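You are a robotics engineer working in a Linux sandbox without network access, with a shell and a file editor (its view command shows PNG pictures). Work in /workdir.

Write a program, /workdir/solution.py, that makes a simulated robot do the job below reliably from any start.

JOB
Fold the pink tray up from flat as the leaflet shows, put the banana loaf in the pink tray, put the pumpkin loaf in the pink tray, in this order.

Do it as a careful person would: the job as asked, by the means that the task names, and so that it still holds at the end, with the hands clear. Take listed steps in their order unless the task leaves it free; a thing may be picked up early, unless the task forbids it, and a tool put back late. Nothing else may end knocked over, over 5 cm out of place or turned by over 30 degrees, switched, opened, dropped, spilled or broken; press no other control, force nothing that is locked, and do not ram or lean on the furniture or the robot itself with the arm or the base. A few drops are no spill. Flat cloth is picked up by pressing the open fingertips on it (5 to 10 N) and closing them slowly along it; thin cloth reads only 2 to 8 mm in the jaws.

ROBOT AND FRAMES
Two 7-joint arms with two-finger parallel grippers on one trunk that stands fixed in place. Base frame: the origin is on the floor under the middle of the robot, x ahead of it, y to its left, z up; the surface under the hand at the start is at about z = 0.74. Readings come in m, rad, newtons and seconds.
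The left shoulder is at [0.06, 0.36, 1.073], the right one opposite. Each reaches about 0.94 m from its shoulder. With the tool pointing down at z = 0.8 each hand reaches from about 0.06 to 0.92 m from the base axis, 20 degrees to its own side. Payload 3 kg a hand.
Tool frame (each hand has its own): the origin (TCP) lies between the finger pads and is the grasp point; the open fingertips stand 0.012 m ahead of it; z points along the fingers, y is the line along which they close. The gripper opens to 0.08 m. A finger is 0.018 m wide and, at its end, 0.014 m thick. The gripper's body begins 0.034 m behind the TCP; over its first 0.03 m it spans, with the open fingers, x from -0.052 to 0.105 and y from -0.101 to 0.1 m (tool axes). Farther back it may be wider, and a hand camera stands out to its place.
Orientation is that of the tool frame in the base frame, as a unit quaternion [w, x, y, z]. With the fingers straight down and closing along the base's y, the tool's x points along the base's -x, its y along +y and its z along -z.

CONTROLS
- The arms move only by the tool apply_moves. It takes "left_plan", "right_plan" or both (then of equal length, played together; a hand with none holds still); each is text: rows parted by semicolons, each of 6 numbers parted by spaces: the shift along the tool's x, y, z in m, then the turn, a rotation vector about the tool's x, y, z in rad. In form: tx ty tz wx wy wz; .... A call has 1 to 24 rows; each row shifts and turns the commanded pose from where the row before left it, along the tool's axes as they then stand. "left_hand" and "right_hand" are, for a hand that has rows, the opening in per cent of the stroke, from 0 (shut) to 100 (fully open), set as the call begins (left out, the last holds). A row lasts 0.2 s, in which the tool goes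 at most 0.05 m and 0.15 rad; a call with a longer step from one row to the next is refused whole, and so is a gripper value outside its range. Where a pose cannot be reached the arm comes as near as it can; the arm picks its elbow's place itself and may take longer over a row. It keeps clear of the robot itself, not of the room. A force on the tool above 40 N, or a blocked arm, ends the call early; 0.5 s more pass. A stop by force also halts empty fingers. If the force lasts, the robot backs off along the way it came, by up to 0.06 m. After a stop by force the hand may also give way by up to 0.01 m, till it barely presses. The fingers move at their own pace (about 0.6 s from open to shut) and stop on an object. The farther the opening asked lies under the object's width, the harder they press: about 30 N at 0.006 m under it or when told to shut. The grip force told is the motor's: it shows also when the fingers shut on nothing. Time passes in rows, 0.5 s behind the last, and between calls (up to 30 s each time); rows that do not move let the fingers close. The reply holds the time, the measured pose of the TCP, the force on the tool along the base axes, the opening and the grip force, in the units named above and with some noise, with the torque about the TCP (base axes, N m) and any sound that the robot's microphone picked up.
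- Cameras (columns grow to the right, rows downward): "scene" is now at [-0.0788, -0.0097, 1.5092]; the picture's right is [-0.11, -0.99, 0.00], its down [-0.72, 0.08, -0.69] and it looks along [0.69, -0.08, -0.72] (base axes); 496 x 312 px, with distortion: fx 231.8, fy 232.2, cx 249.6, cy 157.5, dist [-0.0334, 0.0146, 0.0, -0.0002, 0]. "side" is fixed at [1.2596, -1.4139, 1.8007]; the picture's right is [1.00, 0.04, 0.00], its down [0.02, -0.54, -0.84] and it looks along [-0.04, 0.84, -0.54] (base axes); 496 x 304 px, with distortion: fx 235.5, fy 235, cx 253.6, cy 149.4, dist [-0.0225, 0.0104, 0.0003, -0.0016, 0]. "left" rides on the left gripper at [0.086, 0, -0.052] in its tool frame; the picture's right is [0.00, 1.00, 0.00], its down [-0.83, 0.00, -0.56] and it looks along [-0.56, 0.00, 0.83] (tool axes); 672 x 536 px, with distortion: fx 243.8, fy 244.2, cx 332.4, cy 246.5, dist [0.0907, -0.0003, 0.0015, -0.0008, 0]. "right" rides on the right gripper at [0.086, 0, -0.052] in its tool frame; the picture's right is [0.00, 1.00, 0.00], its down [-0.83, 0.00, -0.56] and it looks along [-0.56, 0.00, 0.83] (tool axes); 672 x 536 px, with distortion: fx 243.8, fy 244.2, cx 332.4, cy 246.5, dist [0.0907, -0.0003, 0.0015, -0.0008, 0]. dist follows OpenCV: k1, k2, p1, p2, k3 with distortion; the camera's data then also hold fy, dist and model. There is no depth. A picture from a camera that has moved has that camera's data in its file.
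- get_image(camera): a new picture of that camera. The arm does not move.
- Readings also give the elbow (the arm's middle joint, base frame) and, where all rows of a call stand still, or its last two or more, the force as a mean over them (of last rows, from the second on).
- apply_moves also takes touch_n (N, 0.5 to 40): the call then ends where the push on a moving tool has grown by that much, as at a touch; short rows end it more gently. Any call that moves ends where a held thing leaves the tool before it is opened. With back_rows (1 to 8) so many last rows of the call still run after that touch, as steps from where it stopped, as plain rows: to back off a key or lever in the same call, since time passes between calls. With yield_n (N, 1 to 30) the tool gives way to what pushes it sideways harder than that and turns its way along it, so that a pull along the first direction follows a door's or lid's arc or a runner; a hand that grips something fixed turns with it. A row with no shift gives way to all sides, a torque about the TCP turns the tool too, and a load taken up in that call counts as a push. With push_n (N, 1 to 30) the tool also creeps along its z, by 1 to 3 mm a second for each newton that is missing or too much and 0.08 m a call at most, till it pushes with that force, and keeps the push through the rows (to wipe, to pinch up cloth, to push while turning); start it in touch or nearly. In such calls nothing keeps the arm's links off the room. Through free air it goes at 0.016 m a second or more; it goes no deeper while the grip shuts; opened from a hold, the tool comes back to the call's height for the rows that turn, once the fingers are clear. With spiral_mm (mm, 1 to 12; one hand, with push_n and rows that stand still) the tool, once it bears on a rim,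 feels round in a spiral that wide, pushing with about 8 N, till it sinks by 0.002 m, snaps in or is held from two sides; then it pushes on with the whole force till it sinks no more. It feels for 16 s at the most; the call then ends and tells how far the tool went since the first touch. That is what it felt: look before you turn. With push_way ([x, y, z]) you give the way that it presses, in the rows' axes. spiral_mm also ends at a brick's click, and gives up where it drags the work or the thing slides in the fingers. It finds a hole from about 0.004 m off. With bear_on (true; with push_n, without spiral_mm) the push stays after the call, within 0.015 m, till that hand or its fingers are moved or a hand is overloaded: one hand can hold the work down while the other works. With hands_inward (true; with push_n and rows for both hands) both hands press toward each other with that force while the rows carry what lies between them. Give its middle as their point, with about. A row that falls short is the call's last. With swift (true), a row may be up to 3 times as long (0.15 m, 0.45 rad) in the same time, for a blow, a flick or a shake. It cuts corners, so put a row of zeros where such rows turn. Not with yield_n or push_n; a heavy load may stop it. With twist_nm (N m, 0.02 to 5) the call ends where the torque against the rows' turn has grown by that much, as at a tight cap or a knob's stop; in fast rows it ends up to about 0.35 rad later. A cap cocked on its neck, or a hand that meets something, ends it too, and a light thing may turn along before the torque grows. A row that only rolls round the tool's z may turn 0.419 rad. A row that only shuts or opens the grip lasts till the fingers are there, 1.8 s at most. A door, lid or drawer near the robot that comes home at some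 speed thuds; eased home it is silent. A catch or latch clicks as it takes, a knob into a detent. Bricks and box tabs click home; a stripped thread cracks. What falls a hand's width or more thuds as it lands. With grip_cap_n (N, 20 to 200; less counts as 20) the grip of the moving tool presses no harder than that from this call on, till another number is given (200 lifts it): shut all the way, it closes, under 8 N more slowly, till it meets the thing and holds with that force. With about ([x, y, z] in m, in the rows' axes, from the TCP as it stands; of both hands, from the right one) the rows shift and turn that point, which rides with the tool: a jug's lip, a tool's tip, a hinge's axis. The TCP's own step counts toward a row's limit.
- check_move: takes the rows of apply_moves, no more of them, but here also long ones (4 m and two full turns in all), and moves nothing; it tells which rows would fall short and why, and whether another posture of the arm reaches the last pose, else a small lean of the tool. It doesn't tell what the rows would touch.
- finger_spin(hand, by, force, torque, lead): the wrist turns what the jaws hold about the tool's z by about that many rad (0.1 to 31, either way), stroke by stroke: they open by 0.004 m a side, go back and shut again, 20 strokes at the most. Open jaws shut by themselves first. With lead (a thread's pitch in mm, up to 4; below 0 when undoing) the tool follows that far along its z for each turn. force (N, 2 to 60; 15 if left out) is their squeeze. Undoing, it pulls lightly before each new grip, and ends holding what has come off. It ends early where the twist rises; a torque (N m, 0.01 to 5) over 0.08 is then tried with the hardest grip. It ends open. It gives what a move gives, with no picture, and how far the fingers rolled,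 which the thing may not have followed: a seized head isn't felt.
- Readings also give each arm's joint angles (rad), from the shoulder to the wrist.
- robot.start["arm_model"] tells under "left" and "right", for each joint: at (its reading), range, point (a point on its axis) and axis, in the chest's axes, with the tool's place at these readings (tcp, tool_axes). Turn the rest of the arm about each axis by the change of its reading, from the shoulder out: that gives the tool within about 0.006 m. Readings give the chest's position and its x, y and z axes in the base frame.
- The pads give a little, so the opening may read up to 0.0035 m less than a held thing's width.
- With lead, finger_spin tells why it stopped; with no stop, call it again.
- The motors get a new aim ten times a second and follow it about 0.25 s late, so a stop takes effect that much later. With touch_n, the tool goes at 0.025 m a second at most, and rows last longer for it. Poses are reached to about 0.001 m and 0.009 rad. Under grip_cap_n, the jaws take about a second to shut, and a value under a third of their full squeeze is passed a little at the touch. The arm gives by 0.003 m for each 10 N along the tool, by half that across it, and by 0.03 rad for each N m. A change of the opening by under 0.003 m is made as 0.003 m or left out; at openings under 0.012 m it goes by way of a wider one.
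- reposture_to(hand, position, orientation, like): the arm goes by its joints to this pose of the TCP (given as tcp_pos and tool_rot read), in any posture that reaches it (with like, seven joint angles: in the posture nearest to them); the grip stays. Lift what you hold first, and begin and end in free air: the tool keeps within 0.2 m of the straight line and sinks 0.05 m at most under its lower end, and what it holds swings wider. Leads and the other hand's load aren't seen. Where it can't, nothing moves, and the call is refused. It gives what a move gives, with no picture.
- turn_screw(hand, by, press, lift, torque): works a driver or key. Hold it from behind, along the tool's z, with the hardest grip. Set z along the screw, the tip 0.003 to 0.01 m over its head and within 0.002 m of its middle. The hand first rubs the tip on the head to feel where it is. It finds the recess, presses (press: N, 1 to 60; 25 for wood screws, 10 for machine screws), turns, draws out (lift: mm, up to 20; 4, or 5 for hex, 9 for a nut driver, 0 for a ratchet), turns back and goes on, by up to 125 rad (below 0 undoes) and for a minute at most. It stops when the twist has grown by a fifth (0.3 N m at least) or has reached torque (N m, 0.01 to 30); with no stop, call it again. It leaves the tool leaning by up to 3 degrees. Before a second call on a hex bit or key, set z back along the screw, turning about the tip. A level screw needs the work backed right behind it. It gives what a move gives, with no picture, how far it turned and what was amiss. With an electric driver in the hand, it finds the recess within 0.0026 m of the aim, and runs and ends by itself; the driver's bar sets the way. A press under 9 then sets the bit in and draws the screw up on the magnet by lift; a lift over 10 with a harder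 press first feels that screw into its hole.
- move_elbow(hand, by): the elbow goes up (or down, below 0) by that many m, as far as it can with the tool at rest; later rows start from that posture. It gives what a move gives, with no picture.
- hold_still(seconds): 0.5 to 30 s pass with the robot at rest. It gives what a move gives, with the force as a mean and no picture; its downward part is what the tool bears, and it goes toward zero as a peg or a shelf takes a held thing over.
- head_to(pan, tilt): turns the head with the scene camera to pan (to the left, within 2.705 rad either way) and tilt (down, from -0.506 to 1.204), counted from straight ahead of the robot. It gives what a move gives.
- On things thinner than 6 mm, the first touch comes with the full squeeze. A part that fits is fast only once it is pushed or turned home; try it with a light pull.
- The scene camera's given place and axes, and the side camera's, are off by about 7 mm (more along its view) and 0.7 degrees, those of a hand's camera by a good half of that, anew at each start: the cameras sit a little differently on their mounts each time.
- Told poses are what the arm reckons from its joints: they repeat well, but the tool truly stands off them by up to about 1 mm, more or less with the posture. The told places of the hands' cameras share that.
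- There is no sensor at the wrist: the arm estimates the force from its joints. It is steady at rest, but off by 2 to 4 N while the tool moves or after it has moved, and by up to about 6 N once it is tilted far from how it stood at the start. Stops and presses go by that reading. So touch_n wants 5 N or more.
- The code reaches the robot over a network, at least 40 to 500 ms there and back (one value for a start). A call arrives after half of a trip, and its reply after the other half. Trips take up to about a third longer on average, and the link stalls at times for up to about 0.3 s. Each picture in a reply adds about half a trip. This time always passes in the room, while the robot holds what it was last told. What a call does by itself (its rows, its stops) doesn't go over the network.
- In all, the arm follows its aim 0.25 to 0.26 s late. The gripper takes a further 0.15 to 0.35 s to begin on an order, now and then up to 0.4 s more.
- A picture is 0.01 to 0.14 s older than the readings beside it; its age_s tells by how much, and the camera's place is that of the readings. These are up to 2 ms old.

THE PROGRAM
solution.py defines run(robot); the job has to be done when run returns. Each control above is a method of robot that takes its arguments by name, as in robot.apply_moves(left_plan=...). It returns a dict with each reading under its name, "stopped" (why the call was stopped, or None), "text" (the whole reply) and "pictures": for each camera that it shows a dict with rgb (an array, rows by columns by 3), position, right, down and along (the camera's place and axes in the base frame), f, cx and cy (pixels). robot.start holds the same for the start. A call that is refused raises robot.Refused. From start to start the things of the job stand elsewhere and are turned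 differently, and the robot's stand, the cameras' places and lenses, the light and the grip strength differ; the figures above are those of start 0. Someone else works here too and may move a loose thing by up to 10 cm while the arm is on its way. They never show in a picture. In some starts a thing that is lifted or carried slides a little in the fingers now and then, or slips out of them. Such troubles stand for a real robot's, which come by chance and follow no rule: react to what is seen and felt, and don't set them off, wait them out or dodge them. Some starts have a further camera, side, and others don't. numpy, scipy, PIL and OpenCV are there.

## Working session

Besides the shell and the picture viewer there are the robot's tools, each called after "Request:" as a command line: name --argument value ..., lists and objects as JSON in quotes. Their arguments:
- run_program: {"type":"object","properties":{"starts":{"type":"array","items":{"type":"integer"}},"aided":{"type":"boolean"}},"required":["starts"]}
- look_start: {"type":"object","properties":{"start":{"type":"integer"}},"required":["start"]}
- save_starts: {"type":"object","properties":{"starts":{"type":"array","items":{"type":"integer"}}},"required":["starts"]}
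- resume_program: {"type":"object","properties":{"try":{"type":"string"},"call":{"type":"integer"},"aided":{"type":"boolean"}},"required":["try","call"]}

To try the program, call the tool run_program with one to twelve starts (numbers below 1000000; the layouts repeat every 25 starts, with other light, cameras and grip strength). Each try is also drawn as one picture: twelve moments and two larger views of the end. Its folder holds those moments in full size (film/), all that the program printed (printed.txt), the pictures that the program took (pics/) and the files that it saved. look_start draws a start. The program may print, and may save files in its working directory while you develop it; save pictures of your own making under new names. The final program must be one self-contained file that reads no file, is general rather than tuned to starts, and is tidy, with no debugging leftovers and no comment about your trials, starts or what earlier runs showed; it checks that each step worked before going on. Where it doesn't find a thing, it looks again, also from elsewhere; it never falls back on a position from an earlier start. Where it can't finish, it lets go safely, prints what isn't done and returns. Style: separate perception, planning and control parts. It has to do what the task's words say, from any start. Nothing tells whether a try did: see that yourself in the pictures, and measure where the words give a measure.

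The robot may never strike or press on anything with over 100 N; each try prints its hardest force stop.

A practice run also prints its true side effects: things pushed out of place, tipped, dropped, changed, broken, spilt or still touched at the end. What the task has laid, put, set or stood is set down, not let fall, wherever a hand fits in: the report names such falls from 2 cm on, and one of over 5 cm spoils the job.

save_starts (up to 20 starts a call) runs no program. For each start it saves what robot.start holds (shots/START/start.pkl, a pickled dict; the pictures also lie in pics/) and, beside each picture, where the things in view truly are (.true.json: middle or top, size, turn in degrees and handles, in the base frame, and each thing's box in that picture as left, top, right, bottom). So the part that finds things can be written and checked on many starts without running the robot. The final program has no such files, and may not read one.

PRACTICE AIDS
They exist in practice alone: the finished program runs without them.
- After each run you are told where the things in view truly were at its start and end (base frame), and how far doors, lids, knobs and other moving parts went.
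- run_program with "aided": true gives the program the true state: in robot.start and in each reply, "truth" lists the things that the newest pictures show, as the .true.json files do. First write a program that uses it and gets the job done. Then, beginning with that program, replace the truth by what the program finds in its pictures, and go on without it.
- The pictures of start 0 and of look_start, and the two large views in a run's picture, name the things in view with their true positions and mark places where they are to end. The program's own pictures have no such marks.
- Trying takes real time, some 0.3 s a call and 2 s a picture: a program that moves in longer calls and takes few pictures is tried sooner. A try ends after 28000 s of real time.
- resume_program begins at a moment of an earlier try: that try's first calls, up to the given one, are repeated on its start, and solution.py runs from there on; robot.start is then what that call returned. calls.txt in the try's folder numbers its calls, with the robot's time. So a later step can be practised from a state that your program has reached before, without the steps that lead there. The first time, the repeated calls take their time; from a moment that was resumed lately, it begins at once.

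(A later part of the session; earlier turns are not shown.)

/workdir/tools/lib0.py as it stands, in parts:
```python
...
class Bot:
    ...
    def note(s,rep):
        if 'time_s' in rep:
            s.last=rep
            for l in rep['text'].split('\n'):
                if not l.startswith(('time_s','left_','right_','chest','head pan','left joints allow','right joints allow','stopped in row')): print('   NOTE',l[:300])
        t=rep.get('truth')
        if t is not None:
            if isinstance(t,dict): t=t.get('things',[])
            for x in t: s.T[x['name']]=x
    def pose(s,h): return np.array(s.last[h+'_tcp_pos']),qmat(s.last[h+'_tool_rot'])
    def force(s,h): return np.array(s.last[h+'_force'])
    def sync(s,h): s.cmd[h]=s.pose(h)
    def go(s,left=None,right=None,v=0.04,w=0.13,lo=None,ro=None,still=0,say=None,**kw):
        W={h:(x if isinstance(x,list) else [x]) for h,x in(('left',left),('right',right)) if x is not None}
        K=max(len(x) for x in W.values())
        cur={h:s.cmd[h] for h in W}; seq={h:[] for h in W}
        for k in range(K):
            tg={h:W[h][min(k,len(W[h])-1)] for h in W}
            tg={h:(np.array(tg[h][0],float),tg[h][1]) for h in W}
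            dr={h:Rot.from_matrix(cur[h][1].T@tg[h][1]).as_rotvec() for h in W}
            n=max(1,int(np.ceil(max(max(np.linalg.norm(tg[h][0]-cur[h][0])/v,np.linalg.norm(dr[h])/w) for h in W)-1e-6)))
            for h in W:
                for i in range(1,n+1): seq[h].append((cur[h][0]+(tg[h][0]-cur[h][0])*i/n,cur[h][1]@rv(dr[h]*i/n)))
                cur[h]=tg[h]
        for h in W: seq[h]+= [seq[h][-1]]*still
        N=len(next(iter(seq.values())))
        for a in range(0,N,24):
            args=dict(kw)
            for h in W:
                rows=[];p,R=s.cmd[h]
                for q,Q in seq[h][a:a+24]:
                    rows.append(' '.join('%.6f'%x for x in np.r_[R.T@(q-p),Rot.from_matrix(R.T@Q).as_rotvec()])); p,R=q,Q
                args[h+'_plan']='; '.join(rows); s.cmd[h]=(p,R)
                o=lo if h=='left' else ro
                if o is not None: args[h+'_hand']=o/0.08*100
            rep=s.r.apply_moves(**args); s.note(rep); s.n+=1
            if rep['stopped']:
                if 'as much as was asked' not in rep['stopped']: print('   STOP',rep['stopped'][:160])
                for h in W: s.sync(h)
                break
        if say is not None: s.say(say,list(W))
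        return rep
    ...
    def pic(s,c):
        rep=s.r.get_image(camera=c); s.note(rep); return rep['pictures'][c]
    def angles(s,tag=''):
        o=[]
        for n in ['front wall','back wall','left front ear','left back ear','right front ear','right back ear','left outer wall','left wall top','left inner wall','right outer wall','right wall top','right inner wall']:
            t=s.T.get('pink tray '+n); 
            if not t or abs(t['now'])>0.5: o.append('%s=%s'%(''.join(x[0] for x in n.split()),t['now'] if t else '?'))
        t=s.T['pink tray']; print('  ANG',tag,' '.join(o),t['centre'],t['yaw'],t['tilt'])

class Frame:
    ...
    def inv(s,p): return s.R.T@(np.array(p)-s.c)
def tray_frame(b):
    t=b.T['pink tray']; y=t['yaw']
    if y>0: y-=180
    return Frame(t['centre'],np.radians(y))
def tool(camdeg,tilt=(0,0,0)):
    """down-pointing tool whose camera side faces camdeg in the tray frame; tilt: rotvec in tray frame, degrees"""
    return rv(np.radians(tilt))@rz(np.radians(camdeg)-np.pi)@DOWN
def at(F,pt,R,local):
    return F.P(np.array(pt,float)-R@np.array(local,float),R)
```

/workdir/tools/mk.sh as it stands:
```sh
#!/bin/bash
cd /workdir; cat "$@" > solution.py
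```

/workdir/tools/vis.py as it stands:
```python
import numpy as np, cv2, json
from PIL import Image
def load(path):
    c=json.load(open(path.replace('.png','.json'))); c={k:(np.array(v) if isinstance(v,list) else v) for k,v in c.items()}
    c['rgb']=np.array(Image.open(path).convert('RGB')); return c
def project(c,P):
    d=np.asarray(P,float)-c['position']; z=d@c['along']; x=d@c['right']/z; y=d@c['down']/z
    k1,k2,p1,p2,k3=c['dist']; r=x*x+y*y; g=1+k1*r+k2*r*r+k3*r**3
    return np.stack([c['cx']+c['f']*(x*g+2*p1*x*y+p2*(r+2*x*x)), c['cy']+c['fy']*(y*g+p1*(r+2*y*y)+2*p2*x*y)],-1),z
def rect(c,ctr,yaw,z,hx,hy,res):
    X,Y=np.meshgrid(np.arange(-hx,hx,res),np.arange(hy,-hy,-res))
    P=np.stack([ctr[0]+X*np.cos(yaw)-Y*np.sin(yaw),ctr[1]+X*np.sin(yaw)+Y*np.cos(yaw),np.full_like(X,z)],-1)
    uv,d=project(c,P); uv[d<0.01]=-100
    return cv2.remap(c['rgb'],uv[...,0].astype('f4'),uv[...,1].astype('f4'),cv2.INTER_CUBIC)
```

```bash
cd /workdir; grep -v "stops so far" runs/007_start0/printed.txt | uniq -c | cut -c1-420 | head -40
```

```text
      1 hold t=8.3 l p=[0.7149 0.195  0.7553] err=[ 0.8 -0.2 -0.1] rerr=0.002 F=[-7.4  4.  24.9] op=0.0800 
      1    NOTE right hand out of reach, approached as far as the arm can: row 9 (row 9: the arm would meet the other arm; short by 0.018 m and 0.0 rad)
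      1 side 6 z0 4.8 (-119.6 13.6|0.4 -0.7|0.0) (-114.7 15.5|-0.1 -1.1|0.0)
      1   ANG   [0.684, 0.13, 0.741] -91.0 0
      1 outer 6 z0 0.7 (-128.7 0.2|5.3 1.6|-0.0) (-127.8 1.2|2.9 -1.7|0.8) (-126.7 2.0|6.0 -1.8|1.8) (-127.0 4.5|5.2 -1.7|4.4) (-125.9 5.6|5.4 -2.7|5.8) (-125.7 7.9|5.0 -2.9|8.0) (-125.2 9.5|4.8 -3.4|9.8) (-124.7 11.6|5.1 -3.5|11.8) (-124.4 13.4|4.0 -3.4|12.9) (-123.6 15.7|4.3 -3.7|14.2) (-118.0 20.0|0.3 -1.1|0.1)
      1   ANG   [0.686, 0.13, 0.741] -90.0 0
      1    NOTE right hand out of reach, approached as far as the arm can: row 2 (row 2: the arm would meet the other arm; short by 0.013 m and 0.0 rad)
      1    STOP stopped in row 2 (right hand): the force on the tool passed its limit at 76 N (the readings are from after the stop); the commanded pose is now the measured one
      1    NOTE right hand out of reach, approached as far as the arm can: row 7 (row 7: the arm would meet the other arm; short by 0.003 m and 0.0 rad)
      1    NOTE right hand out of reach, approached as far as the arm can: row 2 (row 2: the arm would meet the robot's body; short by 0.0 m and 0.0 rad)
     12    NOTE right hand out of reach, approached as far as the arm can: row 1 (row 1: the arm would meet the robot's body; short by 0.001 m and 0.0 rad)
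      1 pad 6 z0 1.4 (-148.0 1.4|-0.6 -0.9|0.0) (-146.1 1.5|-0.0 -0.7|0.0) (-146.6 1.6|-0.0 -1.1|0.0) (-146.0 1.7|0.2 -0.9|0.0) (-145.8 1.9|0.2 -0.9|0.0) (-144.7 3.2|-0.1 -1.6|0.0) (-144.8 3.1|-0.1 -1.5|0.0) (-143.5 3.2|-0.8 -1.0|0.0) (-143.5 3.3|-0.8 -1.0|0.0) (-142.5 3.3|-1.2 -1.0|0.0) (-142.5 3.3|-1.2 -0.9|0.0) (-142.5 3.3|-1.2 -0.9|0.0) (-142.5 3.3|-1.2 -1.0|0.0)
      1   ANG  rfe=0.6 [0.69, 0.128, 0.741] -90.0 0
      1    NOTE right hand out of reach, approached as far as the arm can: row 2 (row 2: the arm would meet the robot's body; short by 0.001 m and 0.0 rad)
     11    NOTE right hand out of reach, approached as far as the arm can: row 1 (row 1: the arm would meet the robot's body; short by 0.001 m and 0.0 rad)
      1 side 12 z0 0.6 (-110.9 0.4|1.0 1.0|-0.0) (-104.6 1.2|0.8 -1.3|0.0) (-103.5 1.4|0.4 -0.3|0.0) (-102.7 1.6|0.5 -0.5|0.0) (-101.8 1.4|0.4 -0.5|-0.0) (-101.8 1.4|0.5 -0.5|-0.0) (-101.8 1.4|0.4 -0.5|-0.0) (-101.8 1.4|0.4 -0.5|-0.0) (-101.8 1.4|0.4 -0.6|-0.0) (-101.8 1.4|0.4 -0.5|-0.0) (-101.8 1.4|0.4 -0.5|-0.0) (-101.8 1.4|0.5 -0.5|-0.0) (-101.8 1.4|0.5 -0.6|-0.0)
      1   ANG  rfe=0.6 [0.709, 0.132, 0.741] -87.0 0
      1    NOTE right hand out of reach, approached as far as the arm can: row 1 (row 1: the arm would meet the robot's body; short by 0.0 m and 0.0 rad)
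     10    NOTE right hand out of reach, approached as far as the arm can: row 1 (row 1: the arm would meet the robot's body; short by 0.001 m and 0.0 rad)
      1 outer 12 z0 0.2 (-112.4 0.2|0.2 -0.4|0.0) (-103.1 1.4|-0.1 -0.5|0.0) (-99.9 2.5|0.6 -1.3|-0.0) (-98.0 2.5|1.0 -0.6|-0.0) (-98.0 2.6|1.1 -0.6|-0.0) (-96.2 3.3|-0.1 -1.0|0.2) (-95.3 3.3|-0.4 -1.0|0.2) (-93.8 4.1|0.8 -0.5|0.2) (-92.7 4.1|0.5 -1.1|0.2) (-92.1 3.9|0.6 -1.1|0.2) (-91.0 4.1|-0.1 -0.7|0.2) (-91.0 4.1|-0.1 -0.7|0.2) (-91.0 4.1|-0.2 -0.7|0.2)
      1   ANG  rfe=0.6 [0.714, 0.133, 0.741] -86.0 0
      1    NOTE right hand out of reach, approached as far as the arm can: row 2 (row 2: the arm would meet the other arm; short by 0.016 m and 0.0 rad)
      1    STOP stopped in row 2 (right hand): the force on the tool passed its limit at 129 N (the readings are from after the stop); the commanded pose is now the measured on
      1    NOTE right hand out of reach, approached as far as the arm can: row 1 (row 1: the arm would meet the robot's body; short by 0.0 m and 0.0 rad)
     12    NOTE right hand out of reach, approached as far as the arm can: row 1 (row 1: the arm would meet the robot's body; short by 0.001 m and 0.0 rad)
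      1 pad 12 z0 0.8 (-149.5 0.9|-0.1 -0.4|-0.0) (-147.2 1.0|-0.4 -0.2|-0.0) (-146.4 1.1|-0.0 -0.7|-0.0) (-143.8 1.8|-0.2 -0.6|-0.0) (-142.8 2.0|-0.4 -0.4|-0.0) (-142.8 2.0|-0.4 -0.4|-0.0) (-142.8 2.0|-0.4 -0.4|-0.0) (-142.8 2.0|-0.4 -0.4|-0.0) (-142.8 2.0|-0.4 -0.4|-0.0) (-142.8 2.0|-0.4 -0.4|-0.0) (-142.8 2.0|-0.4 -0.4|-0.0) (-142.8 2.0|-0.4 -0.4|-0.0) (-142.8 2.0|-0.4 -0.4|-0.0)
      1   ANG  lfe=1.0 rfe=0.7 [0.716, 0.132, 0.741] -86.0 0
```

```bash
cd /workdir; python3 - <<'EOF'
s=open('tools/lib0.py').read()
s=s.replace("'stopped in row'))","'stopped in row','stops so far'))")
s=s.replace("            rep=s.r.apply_moves(**args); s.note(rep); s.n+=1\n","""            if check:
                c=s.r.check_move(**{k:x for k,x in args.items() if k.endswith('_plan')})
                if 'short' in c['text'] and 'no row' not in c['text'].lower(): print('CHECK',c['text'][:400]); raise SystemExit
            rep=s.r.apply_moves(**args); s.note(rep); s.n+=1
            if 'out of reach' in rep['text']: raise SystemExit
""")
s=s.replace("say=None,**kw","say=None,check=False,**kw")
open('tools/lib0.py','w').write(s)
EOF
cat > tools/e2.py <<'EOF'
def run(robot):
    try: run2(robot)
    except SystemExit: print('abort')
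def run2(robot):
    print(robot.check_move(left_plan='0 0 0.01 0 0 0')); print(robot.check_move(left_plan='0 -0.5 0.0 0 0 0')['text'])
    b=Bot(robot); F=tray_frame(b); tip=[0,0,0.012]
    RL=tool(180,(0,-10,0)); X=0.066
    b.go(left=at(F,[-0.065,0.03,0.1],RL,tip),lo=0.08)
    b.go(left=at(F,[-0.065,0.03,0.012],RL,tip))
    b.go(left=at(F,[-0.065,0.03,-0.004],RL,tip),v=0.002,touch_n=6)
    b.go(left=b.cmd['left'],still=6,push_n=25,bear_on=True,say='hold')
    RR=tool(0); loc=np.array([0,0.014*np.sign(RR[1,1]),0.012]); force=10
    b.go(right=at(F,[X,-0.142,0.08],RR,loc),ro=0)
    b.go(right=at(F,[X,-0.142,0.008],RR,loc))
    b.go(right=at(F,[X,-0.142,-0.004],RR,loc),v=0.002,touch_n=6)
    p,R=b.pose('right'); z0=F.inv(p+R@loc)[2]
    b.go(right=at(F,[X,-0.131,z0-0.0003],RR,loc),v=0.003)
    way=list((F.R@RR).T@F.R@np.array([0,1,0])); out=[]
    def show():
        p,R=b.pose('right'); q=F.inv(p+R@loc)*1e3; f=b.force('right'); a=b.T['pink tray front wall']['now']
        out.append('(%.1f %.1f|%.1f %.1f|%.1f)'%(q[1],q[2],-f[0],f[2],a)); b.sync('right'); return a,q
    b.go(right=b.cmd['right'],still=5,push_n=force,push_way=way); show()
    for i in range(12):
        p,R=b.cmd['right']
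        b.go(right=(p+[0,0,0.003],R),v=0.001,push_n=force,push_way=way); a,q=show()
        if q[2]>5 and a<1.5 or a>32: break
    print(' '.join(out)); b.angles(); b.pic('right')
    if a<20: return
    b.go(right=at(F,[X,-0.145,q[2]/1e3],RR,loc),v=0.004); b.angles('released')
EOF
tools/mk.sh tools/lib0.py tools/e2.py
```

```text
(no output)
```

Request:
run_program --starts '[0]' --aided true

```text
start 0: the program ran to its end; ended at 34 s after 24 calls; force stops 0; side effects: sale tray is still touched; sale tray back is still touched; picture: runs/008_start0/film.png
truly, at the start (base frame, m): pink tray middle [0.682, 0.131, 0.741], turned -91.0 degrees; banana loaf middle [0.662, -0.221, 0.771], turned 102.0 degrees; pink tray inside top [0.686, 0.131, 0.743], turned -91.0 degrees; pumpkin loaf middle [0.572, -0.239, 0.771], turned 102.0 degrees; loaf board middle [0.617, -0.23, 0.744], turned 102.0 degrees; pink tray left front ear middle [0.58, 0.248, 0.741], turned to 0.0 degrees (shut 90.0, open 0.0); pink tray left outer wall middle [0.684, 0.241, 0.741], turned to 0.0 degrees (shut 90.0, open 0.0); pink tray left wall top middle [0.684, 0.271, 0.741], turned to 0.0 degrees (shut 90.0, open 0.0); pink tray left inner wall middle [0.685, 0.3, 0.741], turned to 0.0 degrees (shut 90.0, open 0.0); pink tray front wall middle [0.577, 0.132, 0.741], turned to 0.0 degrees (shut 90.0, open 0.0); pink tray left back ear middle [0.788, 0.245, 0.741], turned to 0.0 degrees (shut 90.0, open 0.0); pink tray right front ear middle [0.577, 0.017, 0.741], turned to 0.0 degrees (shut 90.0, open 0.0); pink tray back wall middle [0.788, 0.129, 0.741], turned to -0.0 degrees (shut 90.0, open 0.0); pink tray right inner wall middle [0.68, -0.038, 0.741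], turned to 0.0 degrees (shut 90.0, open 0.0); pink tray right outer wall middle [0.681, 0.021, 0.741], turned to 0.0 degrees (shut 90.0, open 0.0); pink tray right wall top middle [0.681, -0.009, 0.741], turned to 0.0 degrees (shut 90.0, open 0.0)
truly, at the end (base frame, m): pink tray middle [0.691, 0.13, 0.741], turned -89.0 degrees; banana loaf middle [0.662, -0.221, 0.771], turned 102.0 degrees; pink tray inside top [0.695, 0.13, 0.743], turned -89.0 degrees; pumpkin loaf middle [0.572, -0.239, 0.771], turned 102.0 degrees; pink tray left outer wall middle [0.689, 0.24, 0.742], turned to 0.4 degrees (shut 90.0, open 0.0); pink tray left wall top middle [0.689, 0.27, 0.742], turned to -0.0 degrees (shut 90.0, open 0.0); pink tray left back ear middle [0.794, 0.247, 0.742], turned to 0.4 degrees (shut 90.0, open 0.0); pink tray front wall middle [0.586, 0.129, 0.746], turned to 10.4 degrees (shut 90.0, open 0.0); pink tray right front ear middle [0.589, 0.013, 0.746], turned to 0.0 degrees (shut 90.0, open 0.0); pink tray back wall middle [0.797, 0.132, 0.742], turned to 0.0 degrees (shut 90.0, open 0.0); pink tray left inner wall middle [0.689, 0.299, 0.742], turned to -0.0 degrees (shut 90.0, open 0.0); pink tray left front ear middle [0.585, 0.244, 0.746], turned to 0.0 degrees (shut 90.0, open 0.0); pink tray right outer wall middle [0.692, 0.02, 0.742], turned to 0.0 degrees (shut 90.0, open 0.0); pink tray right wall top middle [0.693, -0.01, 0.742], turned to -0.0 degrees (shut 90.0, open 0.0); pink tray right back ear middle [0.797, 0.016, 0.742], turned to 0.0 degrees (shut 90.0, open 0.0); pink tray right inner wall middle [0.693, -0.039, 0.742], turned to -0.0 degrees (shut 90.0, open 0.0)
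truly, parts that move: pink tray left front ear turns from 90 (shut) to 0 (open) degrees: 0 at the start, 0 to 0 on the way, 0 at the end; pink tray left outer wall turns from 90 (shut) to 0 (open) degrees: 0 at the start, 0 to 0.4 on the way, 0.4 at the end; pink tray left wall top turns from 90 (shut) to 0 (open) degrees: 0 at the start, 0 to 0 on the way, -0 at the end; pink tray left inner wall turns from 90 (shut) to 0 (open) degrees: 0 at the start, 0 to 0 on the way, -0 at the end; pink tray front wall turns from 90 (shut) to 0 (open) degrees: 0 at the start, 0 to 32.1 on the way, 10.4 at the end; pink tray left back ear turns from 90 (shut) to 0 (open) degrees: 0 at the start, 0 to 0.4 on the way, 0.4 at the end; pink tray right front ear turns from 90 (shut) to 0 (open) degrees: 0 at the start, 0 to 0 on the way, 0 at the end; pink tray back wall turns from 90 (shut) to 0 (open) degrees: -0 at the start, -0 to -0 on the way, 0 at the end
': 'pink tray left wall top', 'centre': [0.684, 0.271, 0.741], 'moves': 'turns', 'axis': [1.0, -0.01, 0.0], 'pivot': [0.684, 0.267, 0.741], 'now': 0.0, 'shut_open': [90.0, 0.0]}, {'name': 'pink tray left inner wall', 'centre': [0.685, 0.3, 0.741], 'handles': [[0.685, 0.318, 0.741]], 'moves': 'turns', 'axis': [1.0, -0.01, 0.0], 'pivot': [0.684, 0.274, 0.741], 'now': 0.0, 'shut_open': [90.0, 0.0]}, {'name': 'pink tray front wall', 'centre': [0.577, 0.132, 0.741], 'moves': 'turns', 'axis': [0.01, 1.0, 0.0], 'pivot': [0.604, 0.132, 0.741], 'now': 0.0, 'shut_open': [90.0, 0.0]}, {'name': 'pink tray left back ear', 'centre': [0.788, 0.245, 0.741], 'handles': [[0.785, 0.276, 0.741]], 'moves': 'turns', 'axis': [1.0, -0.01, 0.0], 'pivot': [0.79, 0.209, 0.741], 'now': 0.0, 'shut_open': [90.0, 0.0]}, {'name': 'pink tray right front ear',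 'centre': [0.577, 0.017, 0.741], 'handles': [[0.58, -0.015, 0.741]], 'moves': 'turns', 'axis': [-1.0, 0.01, 0.0], 'pivot': [0.575, 0.052, 0.741], 'now': 0.0, 'shut_open': [90.0, 0.0]}, {'name': 'pink tray back wall', 'centre': [0.788, 0.129, 0.741], 'moves': 'turns', 'axis': [-0.01, -1.0, 0.0], 'pivot': [0.761, 0.13, 0.741], 'now': -0.0, 'shut_open': [90.0, 0.0]}, {'name': 'pink tray right inner wall', 'centre': [0.68, -0.038, 0.741], 'handles': [[0.68, -0.057, 0.741]], 'moves': 'turns', 'axis': [-1.0, 0.01, 0.0], 'pivot': [0.681, -0.012, 0.741], 'now': 0.0, 'shut_open': [90.0, 0.0]}, {'name': 'pink tray right outer wall', 'centre': [0.681, 0.021, 0.741], 'moves': 'turns', 'axis': [-1.0, 0.01, 0.0], 'pivot': [0.681, 0.047, 0.741], 'now': 0.0, 'shut_open': [90.0, 0.0]}, {'name': 'pink tray right wall top', 'centre': [0.681, -0.009, 0.741], 'moves': 'turns', 'axis': [-1.0, 0.01, 0.0], 'pivot': [0.681, -0.006, 0.741], 'now': 0.0, 'shut_open': [90.0, 0.0]}], 'pictures': {}}
left hand would fall short: row 1 (row 1: the arm would meet the other arm; short by 0.08 m and 0.0 rad; no clear posture reaches the last pose from here)
hold t=8.2 l p=[0.7146 0.1967 0.7562] err=[ 1.1 -0.5 -0.5] rerr=0.006 F=[-8.5  5.5 24.1] op=0.0800 
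(-127.6 0.3|8.7 6.3|-0.0) (-125.6 0.5|5.8 1.3|0.0) (-123.6 1.7|7.2 -0.9|1.3) (-122.1 4.7|8.2 -1.6|4.6) (-120.8 7.3|8.2 -2.4|7.4) (-120.0 10.1|8.7 -2.3|10.6) (-118.4 12.8|9.8 -2.5|13.5) (-117.9 15.6|7.9 -3.0|15.9) (-116.8 19.0|7.0 -2.0|19.2) (-115.3 22.1|7.8 -2.1|23.6) (-113.6 25.0|8.4 -1.8|27.7) (-111.7 29.6|6.7 -2.0|32.1)
  ANG  fw=32.1 [0.691, 0.13, 0.742] -89.0 0
  ANG released fw=10.4 [0.691, 0.13, 0.741] -89.0 0
```

```bash
cd /workdir; cat > tools/e3.py <<'EOF'
def run(robot):
    try: run2(robot)
    except SystemExit: print('abort')
def run2(robot):
    b=Bot(robot); b.pic('right'); F=tray_frame(b); tip=[0,0,0.012]
    RL=tool(180,(0,-10,0)); X=0.066
    p,R=b.cmd['left']; b.go(left=(p+[0,0,0.01],R))
    b.go(left=at(F,[-0.065,0.075,0.012],RL,tip),lo=0.08)
    b.go(left=at(F,[-0.065,0.075,-0.004],RL,tip),v=0.002,touch_n=6)
    p,R=b.cmd['left']; b.go(left=(p-[0,0,0.004],R),v=0.002,say='hold')
    RR=tool(0); loc=np.array([0,0.014*np.sign(RR[1,1]),0.012]); out=[]
    def show():
        p,R=b.pose('right'); q=F.inv(p+R@loc)*1e3; f=b.force('right'); t=b.T['pink tray']; a=b.T['pink tray front wall']['now']
        out.append('(%.1f %.1f|%.1f %.1f|%.1f %d)'%(q[1],q[2],-f[0],f[2],a,t['tilt'])); return a,q
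    def to(Y,z,v=0.004): b.go(right=at(F,[X,Y,z],RR,loc),v=v,still=2); show()
    def rel(Y,z):
        to(Y,z); print(' '.join(out)); out.clear(); b.angles('rel')
    to(-0.140,0.003); to(-0.127,0.003)
    for Y,z in((-0.122,0.012),(-0.117,0.02),(-0.112,0.027),(-0.105,0.032),(-0.098,0.035)): to(Y,z)
    rel(-0.13,0.02)
    for Y,z in((-0.11,0.025),(-0.1,0.033),(-0.09,0.04),(-0.080,0.04)): to(Y,z)
    rel(-0.12,0.035)
    for Y,z in((-0.09,0.04),(-0.07,0.04),(-0.06,0.04)): to(Y,z)
    rel(-0.11,0.04)
    b.note(robot.hold_still(seconds=20)); b.angles('20s')
    for Y,z in((-0.06,0.04),(-0.052,0.035),(-0.046,0.028)): to(Y,z)
    rel(-0.11,0.04)
    b.note(robot.hold_still(seconds=20)); b.angles('20s')
    b.pic('right')
EOF
tools/mk.sh tools/lib0.py tools/e3.py; tail -3 runs/008_start0/calls.txt
```

```text
22 31.2 s apply_moves
23 31.3 s get_image
24 33.8 s apply_moves
```

Request:
resume_program --try "008_start0" --call 24 --aided true

```text
start 0: the program ran to its end; ended at 127 s after 29 calls; force stops 1, the hardest at 40 N; side effects: sale tray is still touched; sale tray back is still touched; picture: runs/009_start0/film.png
truly, at the start (base frame, m): pink tray middle [0.682, 0.131, 0.741], turned -91.0 degrees; banana loaf middle [0.662, -0.221, 0.771], turned 102.0 degrees; pink tray inside top [0.686, 0.131, 0.743], turned -91.0 degrees; pumpkin loaf middle [0.572, -0.239, 0.771], turned 102.0 degrees; loaf board middle [0.617, -0.23, 0.744], turned 102.0 degrees; pink tray left front ear middle [0.58, 0.248, 0.741], turned to 0.0 degrees (shut 90.0, open 0.0); pink tray left outer wall middle [0.684, 0.241, 0.741], turned to 0.0 degrees (shut 90.0, open 0.0); pink tray left wall top middle [0.684, 0.271, 0.741], turned to 0.0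 degrees (shut 90.0, open 0.0); pink tray left inner wall middle [0.685, 0.3, 0.741], turned to 0.0 degrees (shut 90.0, open 0.0); pink tray front wall middle [0.577, 0.132, 0.741], turned to 0.0 degrees (shut 90.0, open 0.0); pink tray left back ear middle [0.788, 0.245, 0.741], turned to 0.0 degrees (shut 90.0, open 0.0); pink tray right front ear middle [0.577, 0.017, 0.741], turned to 0.0 degrees (shut 90.0, open 0.0); pink tray back wall middle [0.788, 0.129, 0.741], turned to -0.0 degrees (shut 90.0, open 0.0); pink tray right inner wall middle [0.68, -0.038, 0.741], turned to 0.0 degrees (shut 90.0, open 0.0); pink tray right outer wall middle [0.681, 0.021, 0.741], turned to 0.0 degrees (shut 90.0, open 0.0); pink tray right wall top middle [0.681, -0.009, 0.741], turned to 0.0 degrees (shut 90.0, open 0.0)
truly, at the end (base frame, m): pink tray middle [0.704, 0.13, 0.741], turned -91.0 degrees; banana loaf middle [0.662, -0.221, 0.771], turned 102.0 degrees; pink tray inside top [0.708, 0.13, 0.743], turned -91.0 degrees; pumpkin loaf middle [0.572, -0.239, 0.771], turned 102.0 degrees; pink tray left outer wall middle [0.705, 0.24, 0.742], turned to 0.1 degrees (shut 90.0, open 0.0); pink tray right front ear middle [0.598, 0.016, 0.746], turned to -0.0 degrees (shut 90.0, open 0.0); pink tray left back ear middle [0.81, 0.244, 0.742], turned to 0.4 degrees (shut 90.0, open 0.0); pink tray left wall top middle [0.706, 0.27, 0.742], turned to -0.0 degrees (shut 90.0, open 0.0); pink tray front wall middle [0.598, 0.131, 0.746], turned to 10.4 degrees (shut 90.0, open 0.0); pink tray back wall middle [0.809, 0.128, 0.741], turned to -0.0 degrees (shut 90.0, open 0.0); pink tray left inner wall middle [0.706, 0.299, 0.742], turned to -0.0 degrees (shut 90.0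, open 0.0); pink tray right outer wall middle [0.702, 0.02, 0.742], turned to 0.0 degrees (shut 90.0, open 0.0); pink tray left front ear middle [0.601, 0.247, 0.746], turned to -0.0 degrees (shut 90.0, open 0.0); pink tray right wall top middle [0.702, -0.01, 0.742], turned to -0.0 degrees (shut 90.0, open 0.0); pink tray right inner wall middle [0.701, -0.039, 0.742], turned to -0.0 degrees (shut 90.0, open 0.0); pink tray right back ear middle [0.806, 0.013, 0.742], turned to 0.0 degrees (shut 90.0, open 0.0)
truly, parts that move: pink tray left front ear turns from 90 (shut) to 0 (open) degrees: 0 at the start, 0 to 0 on the way, -0 at the end; pink tray left outer wall turns from 90 (shut) to 0 (open) degrees: 0 at the start, 0 to 0.4 on the way, 0.1 at the end; pink tray left wall top turns from 90 (shut) to 0 (open) degrees: 0 at the start, 0 to 0 on the way, -0 at the end; pink tray left inner wall turns from 90 (shut) to 0 (open) degrees: 0 at the start, 0 to 0 on the way, -0 at the end; pink tray front wall turns from 90 (shut) to 0 (open) degrees: 0 at the start, 0 to 32.1 on the way, 10.4 at the end; pink tray left back ear turns from 90 (shut) to 0 (open) degrees: 0 at the start, 0 to 0.4 on the way, 0.4 at the end; pink tray right front ear turns from 90 (shut) to 0 (open) degrees: 0 at the start, 0 to 0 on the way, -0 at the end; pink tray back wall turns from 90 (shut) to 0 (open) degrees: -0 at the start, -0 to -0 on the way, -0 at the end
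   STOP stopped in row 2 (left hand): the force on the tool passed its limit at 40 N (the readings are from after the stop); the commanded pose is now the measured one
hold t=38.0 l p=[0.7446 0.1949 0.7564] err=[0.  0.  3.8] rerr=0.000 F=[-3.2  0.3  9.6] op=0.0800 
(-139.5 4.2|-0.5 -1.3|10.4 0) (-126.5 3.1|-0.9 -0.6|10.4 0) (-121.4 13.0|0.5 -0.2|10.4 0) (-116.6 21.1|1.1 -0.8|10.4 0) (-111.2 27.7|0.3 -1.1|10.4 0) (-105.1 33.0|-0.9 -1.2|10.4 0) (-98.2 35.8|0.3 -1.4|10.4 0) (-129.8 20.4|0.1 -0.3|10.4 0)
  ANG rel fw=10.4 [0.704, 0.13, 0.741] -91.0 0
(-110.1 25.1|0.3 -1.1|10.4 0) (-99.8 33.4|-0.1 -0.5|10.4 0) (-89.9 40.2|0.6 -0.6|10.4 0) (-80.5 40.5|-0.4 0.1|10.4 0) (-120.0 35.3|-0.4 0.1|10.4 0)
  ANG rel fw=10.4 [0.704, 0.13, 0.741] -91.0 0
(-89.4 40.1|-0.1 -0.9|10.4 0) (-69.3 39.9|-0.3 -1.0|10.4 0) (-59.8 39.8|0.1 -0.4|10.4 0) (-109.1 39.7|-0.4 -1.7|10.4 0)
  ANG rel fw=10.4 [0.704, 0.13, 0.741] -91.0 0
  ANG 20s fw=10.4 [0.704, 0.13, 0.741] -91.0 0
(-59.8 40.0|1.0 -1.2|10.4 0) (-51.6 34.9|1.2 -0.4|10.4 0) (-45.3 27.7|0.2 -0.5|10.4 0) (-109.9 40.2|-0.8 -0.8|10.4 0)
  ANG rel fw=10.4 [0.704, 0.13, 0.741] -91.0 0
  ANG 20s fw=10.4 [0.704, 0.13, 0.741] -91.0 0
```

```bash
cd /workdir; python3 - <<'EOF'
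s=open('tools/e3.py').read()
a=s.index("    p,R=b.cmd['left']; b.go(left=(p+[0,0,0.01],R))"); e=s.index("    RR=tool(0)")
s=s[:a]+"""    p,R=b.cmd['left']; b.go(left=(p+[0,0,0.025],R),v=0.005,say='lift'); b.sync('left'); F=tray_frame(b)
    RL=tool(180)
    b.go(left=at(F,[-0.07,0.075,0.012],RL,tip),lo=0.08,say='over')
    b.go(left=at(F,[-0.07,0.075,-0.004],RL,tip),v=0.002,touch_n=6,say='touch')
    for i in range(8):
        p,R=b.cmd['left']; b.go(left=(p-[0,0,0.001],R),v=0.0005,still=2,say='hold')
        if b.force('left')[2]>18: break
    F=tray_frame(b)
"""+s[e:]
s=s.replace("X=0.066","X=0.07")
open('tools/e3.py','w').write(s)
EOF
tools/mk.sh tools/lib0.py tools/e3.py
```

```text
(no output)
```

Request:
resume_program --try "008_start0" --call 24 --aided true

```text
start 0: the program ran to its end; ended at 113 s after 33 calls; force stops 0; side effects: sale tray is still touched; sale tray back is still touched; picture: runs/010_start0/film.png
truly, at the start (base frame, m): pink tray middle [0.682, 0.131, 0.741], turned -91.0 degrees; banana loaf middle [0.662, -0.221, 0.771], turned 102.0 degrees; pink tray inside top [0.686, 0.131, 0.743], turned -91.0 degrees; pumpkin loaf middle [0.572, -0.239, 0.771], turned 102.0 degrees; loaf board middle [0.617, -0.23, 0.744], turned 102.0 degrees; pink tray left front ear middle [0.58, 0.248, 0.741], turned to 0.0 degrees (shut 90.0, open 0.0); pink tray left outer wall middle [0.684, 0.241, 0.741], turned to 0.0 degrees (shut 90.0, open 0.0); pink tray left wall top middle [0.684, 0.271, 0.741], turned to 0.0 degrees (shut 90.0, open 0.0); pink tray left inner wall middle [0.685, 0.3, 0.741], turned to 0.0 degrees (shut 90.0, open 0.0); pink tray front wall middle [0.577, 0.132, 0.741], turned to 0.0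 degrees (shut 90.0, open 0.0); pink tray left back ear middle [0.788, 0.245, 0.741], turned to 0.0 degrees (shut 90.0, open 0.0); pink tray right front ear middle [0.577, 0.017, 0.741], turned to 0.0 degrees (shut 90.0, open 0.0); pink tray back wall middle [0.788, 0.129, 0.741], turned to -0.0 degrees (shut 90.0, open 0.0); pink tray right inner wall middle [0.68, -0.038, 0.741], turned to 0.0 degrees (shut 90.0, open 0.0); pink tray right outer wall middle [0.681, 0.021, 0.741], turned to 0.0 degrees (shut 90.0, open 0.0); pink tray right wall top middle [0.681, -0.009, 0.741], turned to 0.0 degrees (shut 90.0, open 0.0)
truly, at the end (base frame, m): pink tray middle [0.696, 0.13, 0.742], turned -87.0 degrees; banana loaf middle [0.662, -0.221, 0.771], turned 102.0 degrees; pink tray inside top [0.7, 0.131, 0.743], turned -87.0 degrees; pumpkin loaf middle [0.572, -0.239, 0.771], turned 102.0 degrees; pink tray right front ear middle [0.603, 0.01, 0.756], turned to -0.0 degrees (shut 90.0, open 0.0); pink tray left back ear middle [0.795, 0.251, 0.742], turned to 0.4 degrees (shut 90.0, open 0.0); pink tray back wall middle [0.802, 0.136, 0.741], turned to -0.0 degrees (shut 90.0, open 0.0); pink tray front wall middle [0.596, 0.125, 0.757], turned to 34.8 degrees (shut 90.0, open 0.0); pink tray left outer wall middle [0.691, 0.24, 0.742], turned to 0.3 degrees (shut 90.0, open 0.0); pink tray right outer wall middle [0.702, 0.021, 0.742], turned to -0.0 degrees (shut 90.0, open 0.0); pink tray left wall top middle [0.689, 0.27, 0.742], turned to -0.0 degrees (shut 90.0, open 0.0); pink tray right wall top middle [0.704, -0.009, 0.742], turned to -0.0 degrees (shut 90.0, open 0.0); pink tray left inner wall middle [0.688, 0.299, 0.742], turned to -0.0 degrees (shut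 90.0, open 0.0); pink tray right inner wall middle [0.705, -0.039, 0.742], turned to -0.0 degrees (shut 90.0, open 0.0); pink tray left front ear middle [0.591, 0.241, 0.756], turned to -0.0 degrees (shut 90.0, open 0.0); pink tray right back ear middle [0.807, 0.02, 0.742], turned to 0.0 degrees (shut 90.0, open 0.0)
truly, parts that move: pink tray left front ear turns from 90 (shut) to 0 (open) degrees: 0 at the start, 0 to 0 on the way, -0 at the end; pink tray left outer wall turns from 90 (shut) to 0 (open) degrees: 0 at the start, 0 to 0.4 on the way, 0.3 at the end; pink tray left wall top turns from 90 (shut) to 0 (open) degrees: 0 at the start, 0 to 0 on the way, -0 at the end; pink tray left inner wall turns from 90 (shut) to 0 (open) degrees: 0 at the start, 0 to 0 on the way, -0 at the end; pink tray front wall turns from 90 (shut) to 0 (open) degrees: 0 at the start, 0 to 73.3 on the way, 34.8 at the end; pink tray left back ear turns from 90 (shut) to 0 (open) degrees: 0 at the start, 0 to 0.4 on the way, 0.4 at the end; pink tray right front ear turns from 90 (shut) to 0 (open) degrees: 0 at the start, 0 to 0 on the way, -0 at the end; pink tray back wall turns from 90 (shut) to 0 (open) degrees: -0 at the start, -0 to -0 on the way, -0 at the end
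lift t=35.5 l p=[0.7132 0.1942 0.7652] err=[ -6.5  -2.1 -16.1] rerr=0.014 F=[ 0.   0.8 -1.1] op=0.0800 
over t=36.6 l p=[0.7605 0.2004 0.7638] err=[ 0.7  0.1 -0.2] rerr=0.008 F=[ 0.8 -0.2 -1.6] op=0.0800 
touch t=38.7 l p=[0.7605 0.2004 0.7557] err=[0. 0. 0.] rerr=0.000 F=[-0.3  2.  -0.7] op=0.0800 
hold t=40.1 l p=[0.76   0.2004 0.7556] err=[-0.5  0.   0.9] rerr=0.000 F=[-0.2  2.2  0.9] op=0.0800 
hold t=41.4 l p=[0.7601 0.2004 0.7555] err=[-0.4  0.   1.8] rerr=0.000 F=[-0.7  2.3  2.8] op=0.0800 
hold t=42.8 l p=[0.7601 0.2004 0.7555] err=[-0.4  0.   2.8] rerr=0.000 F=[-1.6  2.7  4.8] op=0.0800 
hold t=44.2 l p=[0.7601 0.2004 0.7554] err=[-0.4  0.   3.7] rerr=0.000 F=[-2.7  2.8  6.8] op=0.0800 
hold t=45.6 l p=[0.7601 0.2004 0.7554] err=[-0.4  0.   4.7] rerr=0.000 F=[-3.6  3.2  8.7] op=0.0800 
hold t=47.0 l p=[0.7601 0.2004 0.7554] err=[-0.4  0.   5.7] rerr=0.000 F=[-4.5  3.4 10.5] op=0.0800 
hold t=48.4 l p=[0.7602 0.2004 0.7554] err=[-0.3  0.   6.7] rerr=0.000 F=[-5.4  3.8 12.4] op=0.0800 
hold t=49.8 l p=[0.7602 0.2004 0.7554] err=[-0.3  0.   7.7] rerr=0.000 F=[-6.4  3.8 14.3] op=0.0800 
(-140.5 3.1|-0.0 -1.4|10.4 0) (-128.5 2.6|3.5 -0.6|10.2 0) (-124.8 10.3|6.1 -1.0|18.9 0) (-119.6 18.6|6.4 -1.2|28.9 0) (-114.7 25.3|8.5 -0.3|37.6 0) (-107.6 33.0|7.4 3.5|48.5 0) (-99.6 37.3|8.0 4.2|59.8 0) (-129.9 19.5|0.1 -2.0|28.3 0)
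  ANG rel fw=28.3 [0.69, 0.13, 0.742] -89.0 0
(-113.3 25.3|8.5 3.5|32.3 0) (-103.6 33.9|9.0 4.9|44.3 0) (-93.3 42.6|8.2 7.2|59.3 0) (-80.9 41.7|3.7 4.4|73.3 0) (-120.3 34.0|0.3 -0.3|34.8 0)
  ANG rel fw=34.8 [0.697, 0.131, 0.742] -87.0 0
(-90.2 40.2|-1.0 -0.7|34.8 0) (-69.9 39.8|0.2 -0.6|34.8 0) (-59.9 39.7|0.3 -0.2|34.8 0) (-109.2 40.0|-0.5 -1.2|34.8 0)
  ANG rel fw=34.8 [0.697, 0.131, 0.742] -87.0 0
  ANG 20s fw=34.8 [0.696, 0.13, 0.742] -87.0 0
   NOTE right hand out of reach, approached as far as the arm can: row 1 (row 1: the arm would meet the other arm; short by 0.003 m and 0.0 rad)
abort
```

```bash
cd /workdir; python3 - <<'EOF'
import sys; sys.path.insert(0,'tools')
from vis import *
W=Image.new('RGB',(4*390,3*270+270))
for i in range(13):
    ims=[]
    for cam in('scene','side'):
        c=load(f'shots/{i}/pics/000_{cam}.png')
        ims.append(rect(c,[0.75,0.05],np.radians(-90),0.74,0.65,0.45,1/300))
    im=np.ascontiguousarray(ims[0])
    for x in (0.4,0.5,0.6,0.7,0.8,0.9):
        v=int((1.2-x)*300); cv2.line(im,(0,v),(390,v),(0,255,255) if x==0.6 else (90,90,255),1)
    for y in(-0.4,-0.2,0,0.2,0.4):
        u=int((0.7-y)*300); cv2.line(im,(u,0),(u,270),(0,255,255) if y==0 else (90,90,255),1)
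    cv2.putText(im,str(i),(5,20),0,0.7,(255,255,0),2)
    W.paste(Image.fromarray(im),((i%4)*390,(i//4)*270))
W.save('tmp/a.png')
EOF
```

```text
(no output)
```

View /workdir/tmp/a.png

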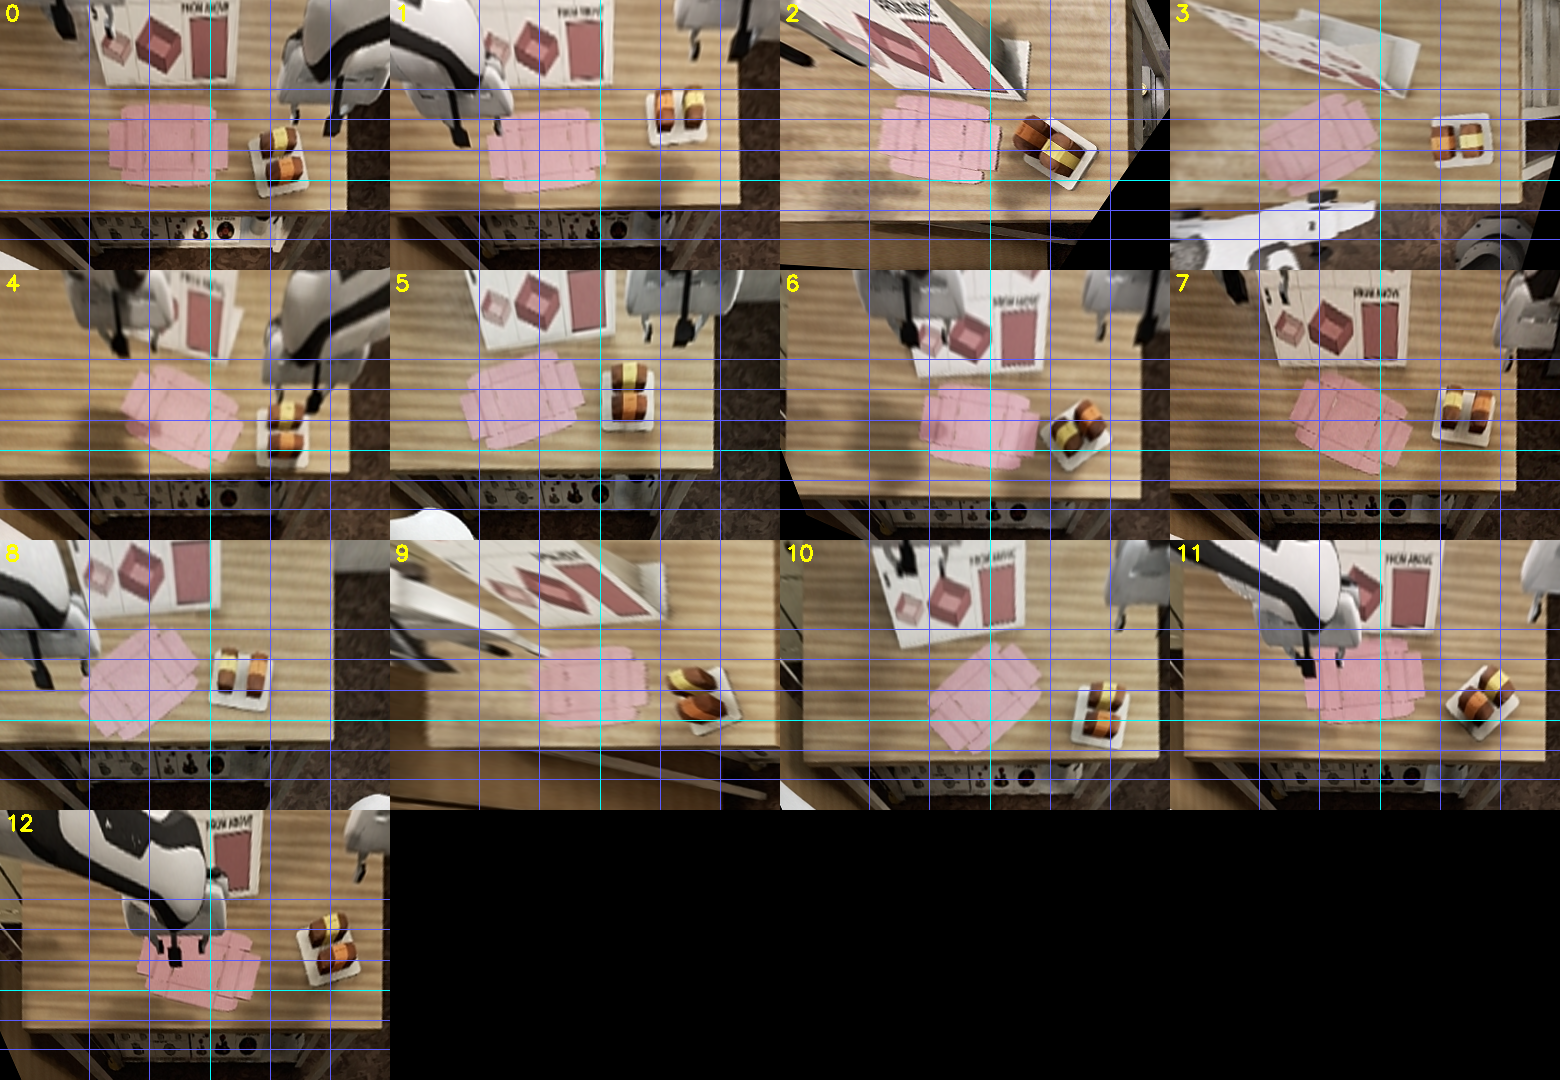

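```bash
cd /workdir; tail -4 runs/010_start0/calls.txt; cat > tools/e3.py <<'EOF'
def run(robot):
    try: run2(robot)
    except SystemExit: print('abort')
def run2(robot):
    b=Bot(robot); tip=[0,0,0.012]
    p,R=b.cmd['left']; q,Q=b.cmd['right']; b.go(left=(p+[0,0,0.06],R),right=(q+[-0.03,-0.05,0.03],Q),v=0.01); b.sync('left'); b.pic('right'); F=tray_frame(b)
    RL=tool(90); X=0.075
    b.go(left=at(F,[-0.125,0.005,0.06],RL,tip),lo=0.08)
    b.go(left=at(F,[-0.125,0.005,0.012],RL,tip))
    b.go(left=at(F,[-0.125,0.005,-0.004],RL,tip),v=0.002,touch_n=6)
    p,R=b.cmd['left']; b.go(left=(p-[0,0,0.008],R),v=0.001,say='hold')
    RR=tool(0); loc=np.array([0,0.014*np.sign(RR[1,1]),0.012]); out=[]
    def show():
        p,R=b.pose('right'); q=tray_frame(b).inv(p+R@loc)*1e3; f=b.force('right'); t=b.T['pink tray']; a=b.T['pink tray front wall']['now']
        out.append('(%.1f %.1f|%.1f %.1f|%.1f %d)'%(q[1],q[2],-f[0],f[2],a,t['tilt'])); return a,q
    def to(Y,z,v=0.004): b.go(right=at(tray_frame(b),[X,Y,z],RR,loc),v=v,still=2); show()
    def arc(*A):
        for a in A:
            a=np.radians(a); to(-0.079-0.04*np.cos(a),0.002+0.04*np.sin(a))
    def rel():
        to(-0.125,0.02); print(' '.join(out)); out.clear(); b.angles('rel')
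    to(-0.135,0.05);to(-0.135,0.018)
    arc(35,50,65,80,95); arc(70,45); rel()
    arc(45,70,95,110,125); arc(95,70); rel()
    arc(60,95,125,140,155); arc(125,95,70); rel()
    arc(70,95,125,155,168); arc(150,125,95,70); rel()
    arc(70,95,125,155,168); b.note(robot.hold_still(seconds=20)); show(); arc(150,125,95,70); rel()
    b.note(robot.hold_still(seconds=20)); b.angles('20s')
EOF
tools/mk.sh tools/lib0.py tools/e3.py
```

```text
54 106.8 s hold_still
55 110.4 s apply_moves
56 112.0 s apply_moves
57 112.8 s apply_moves
```

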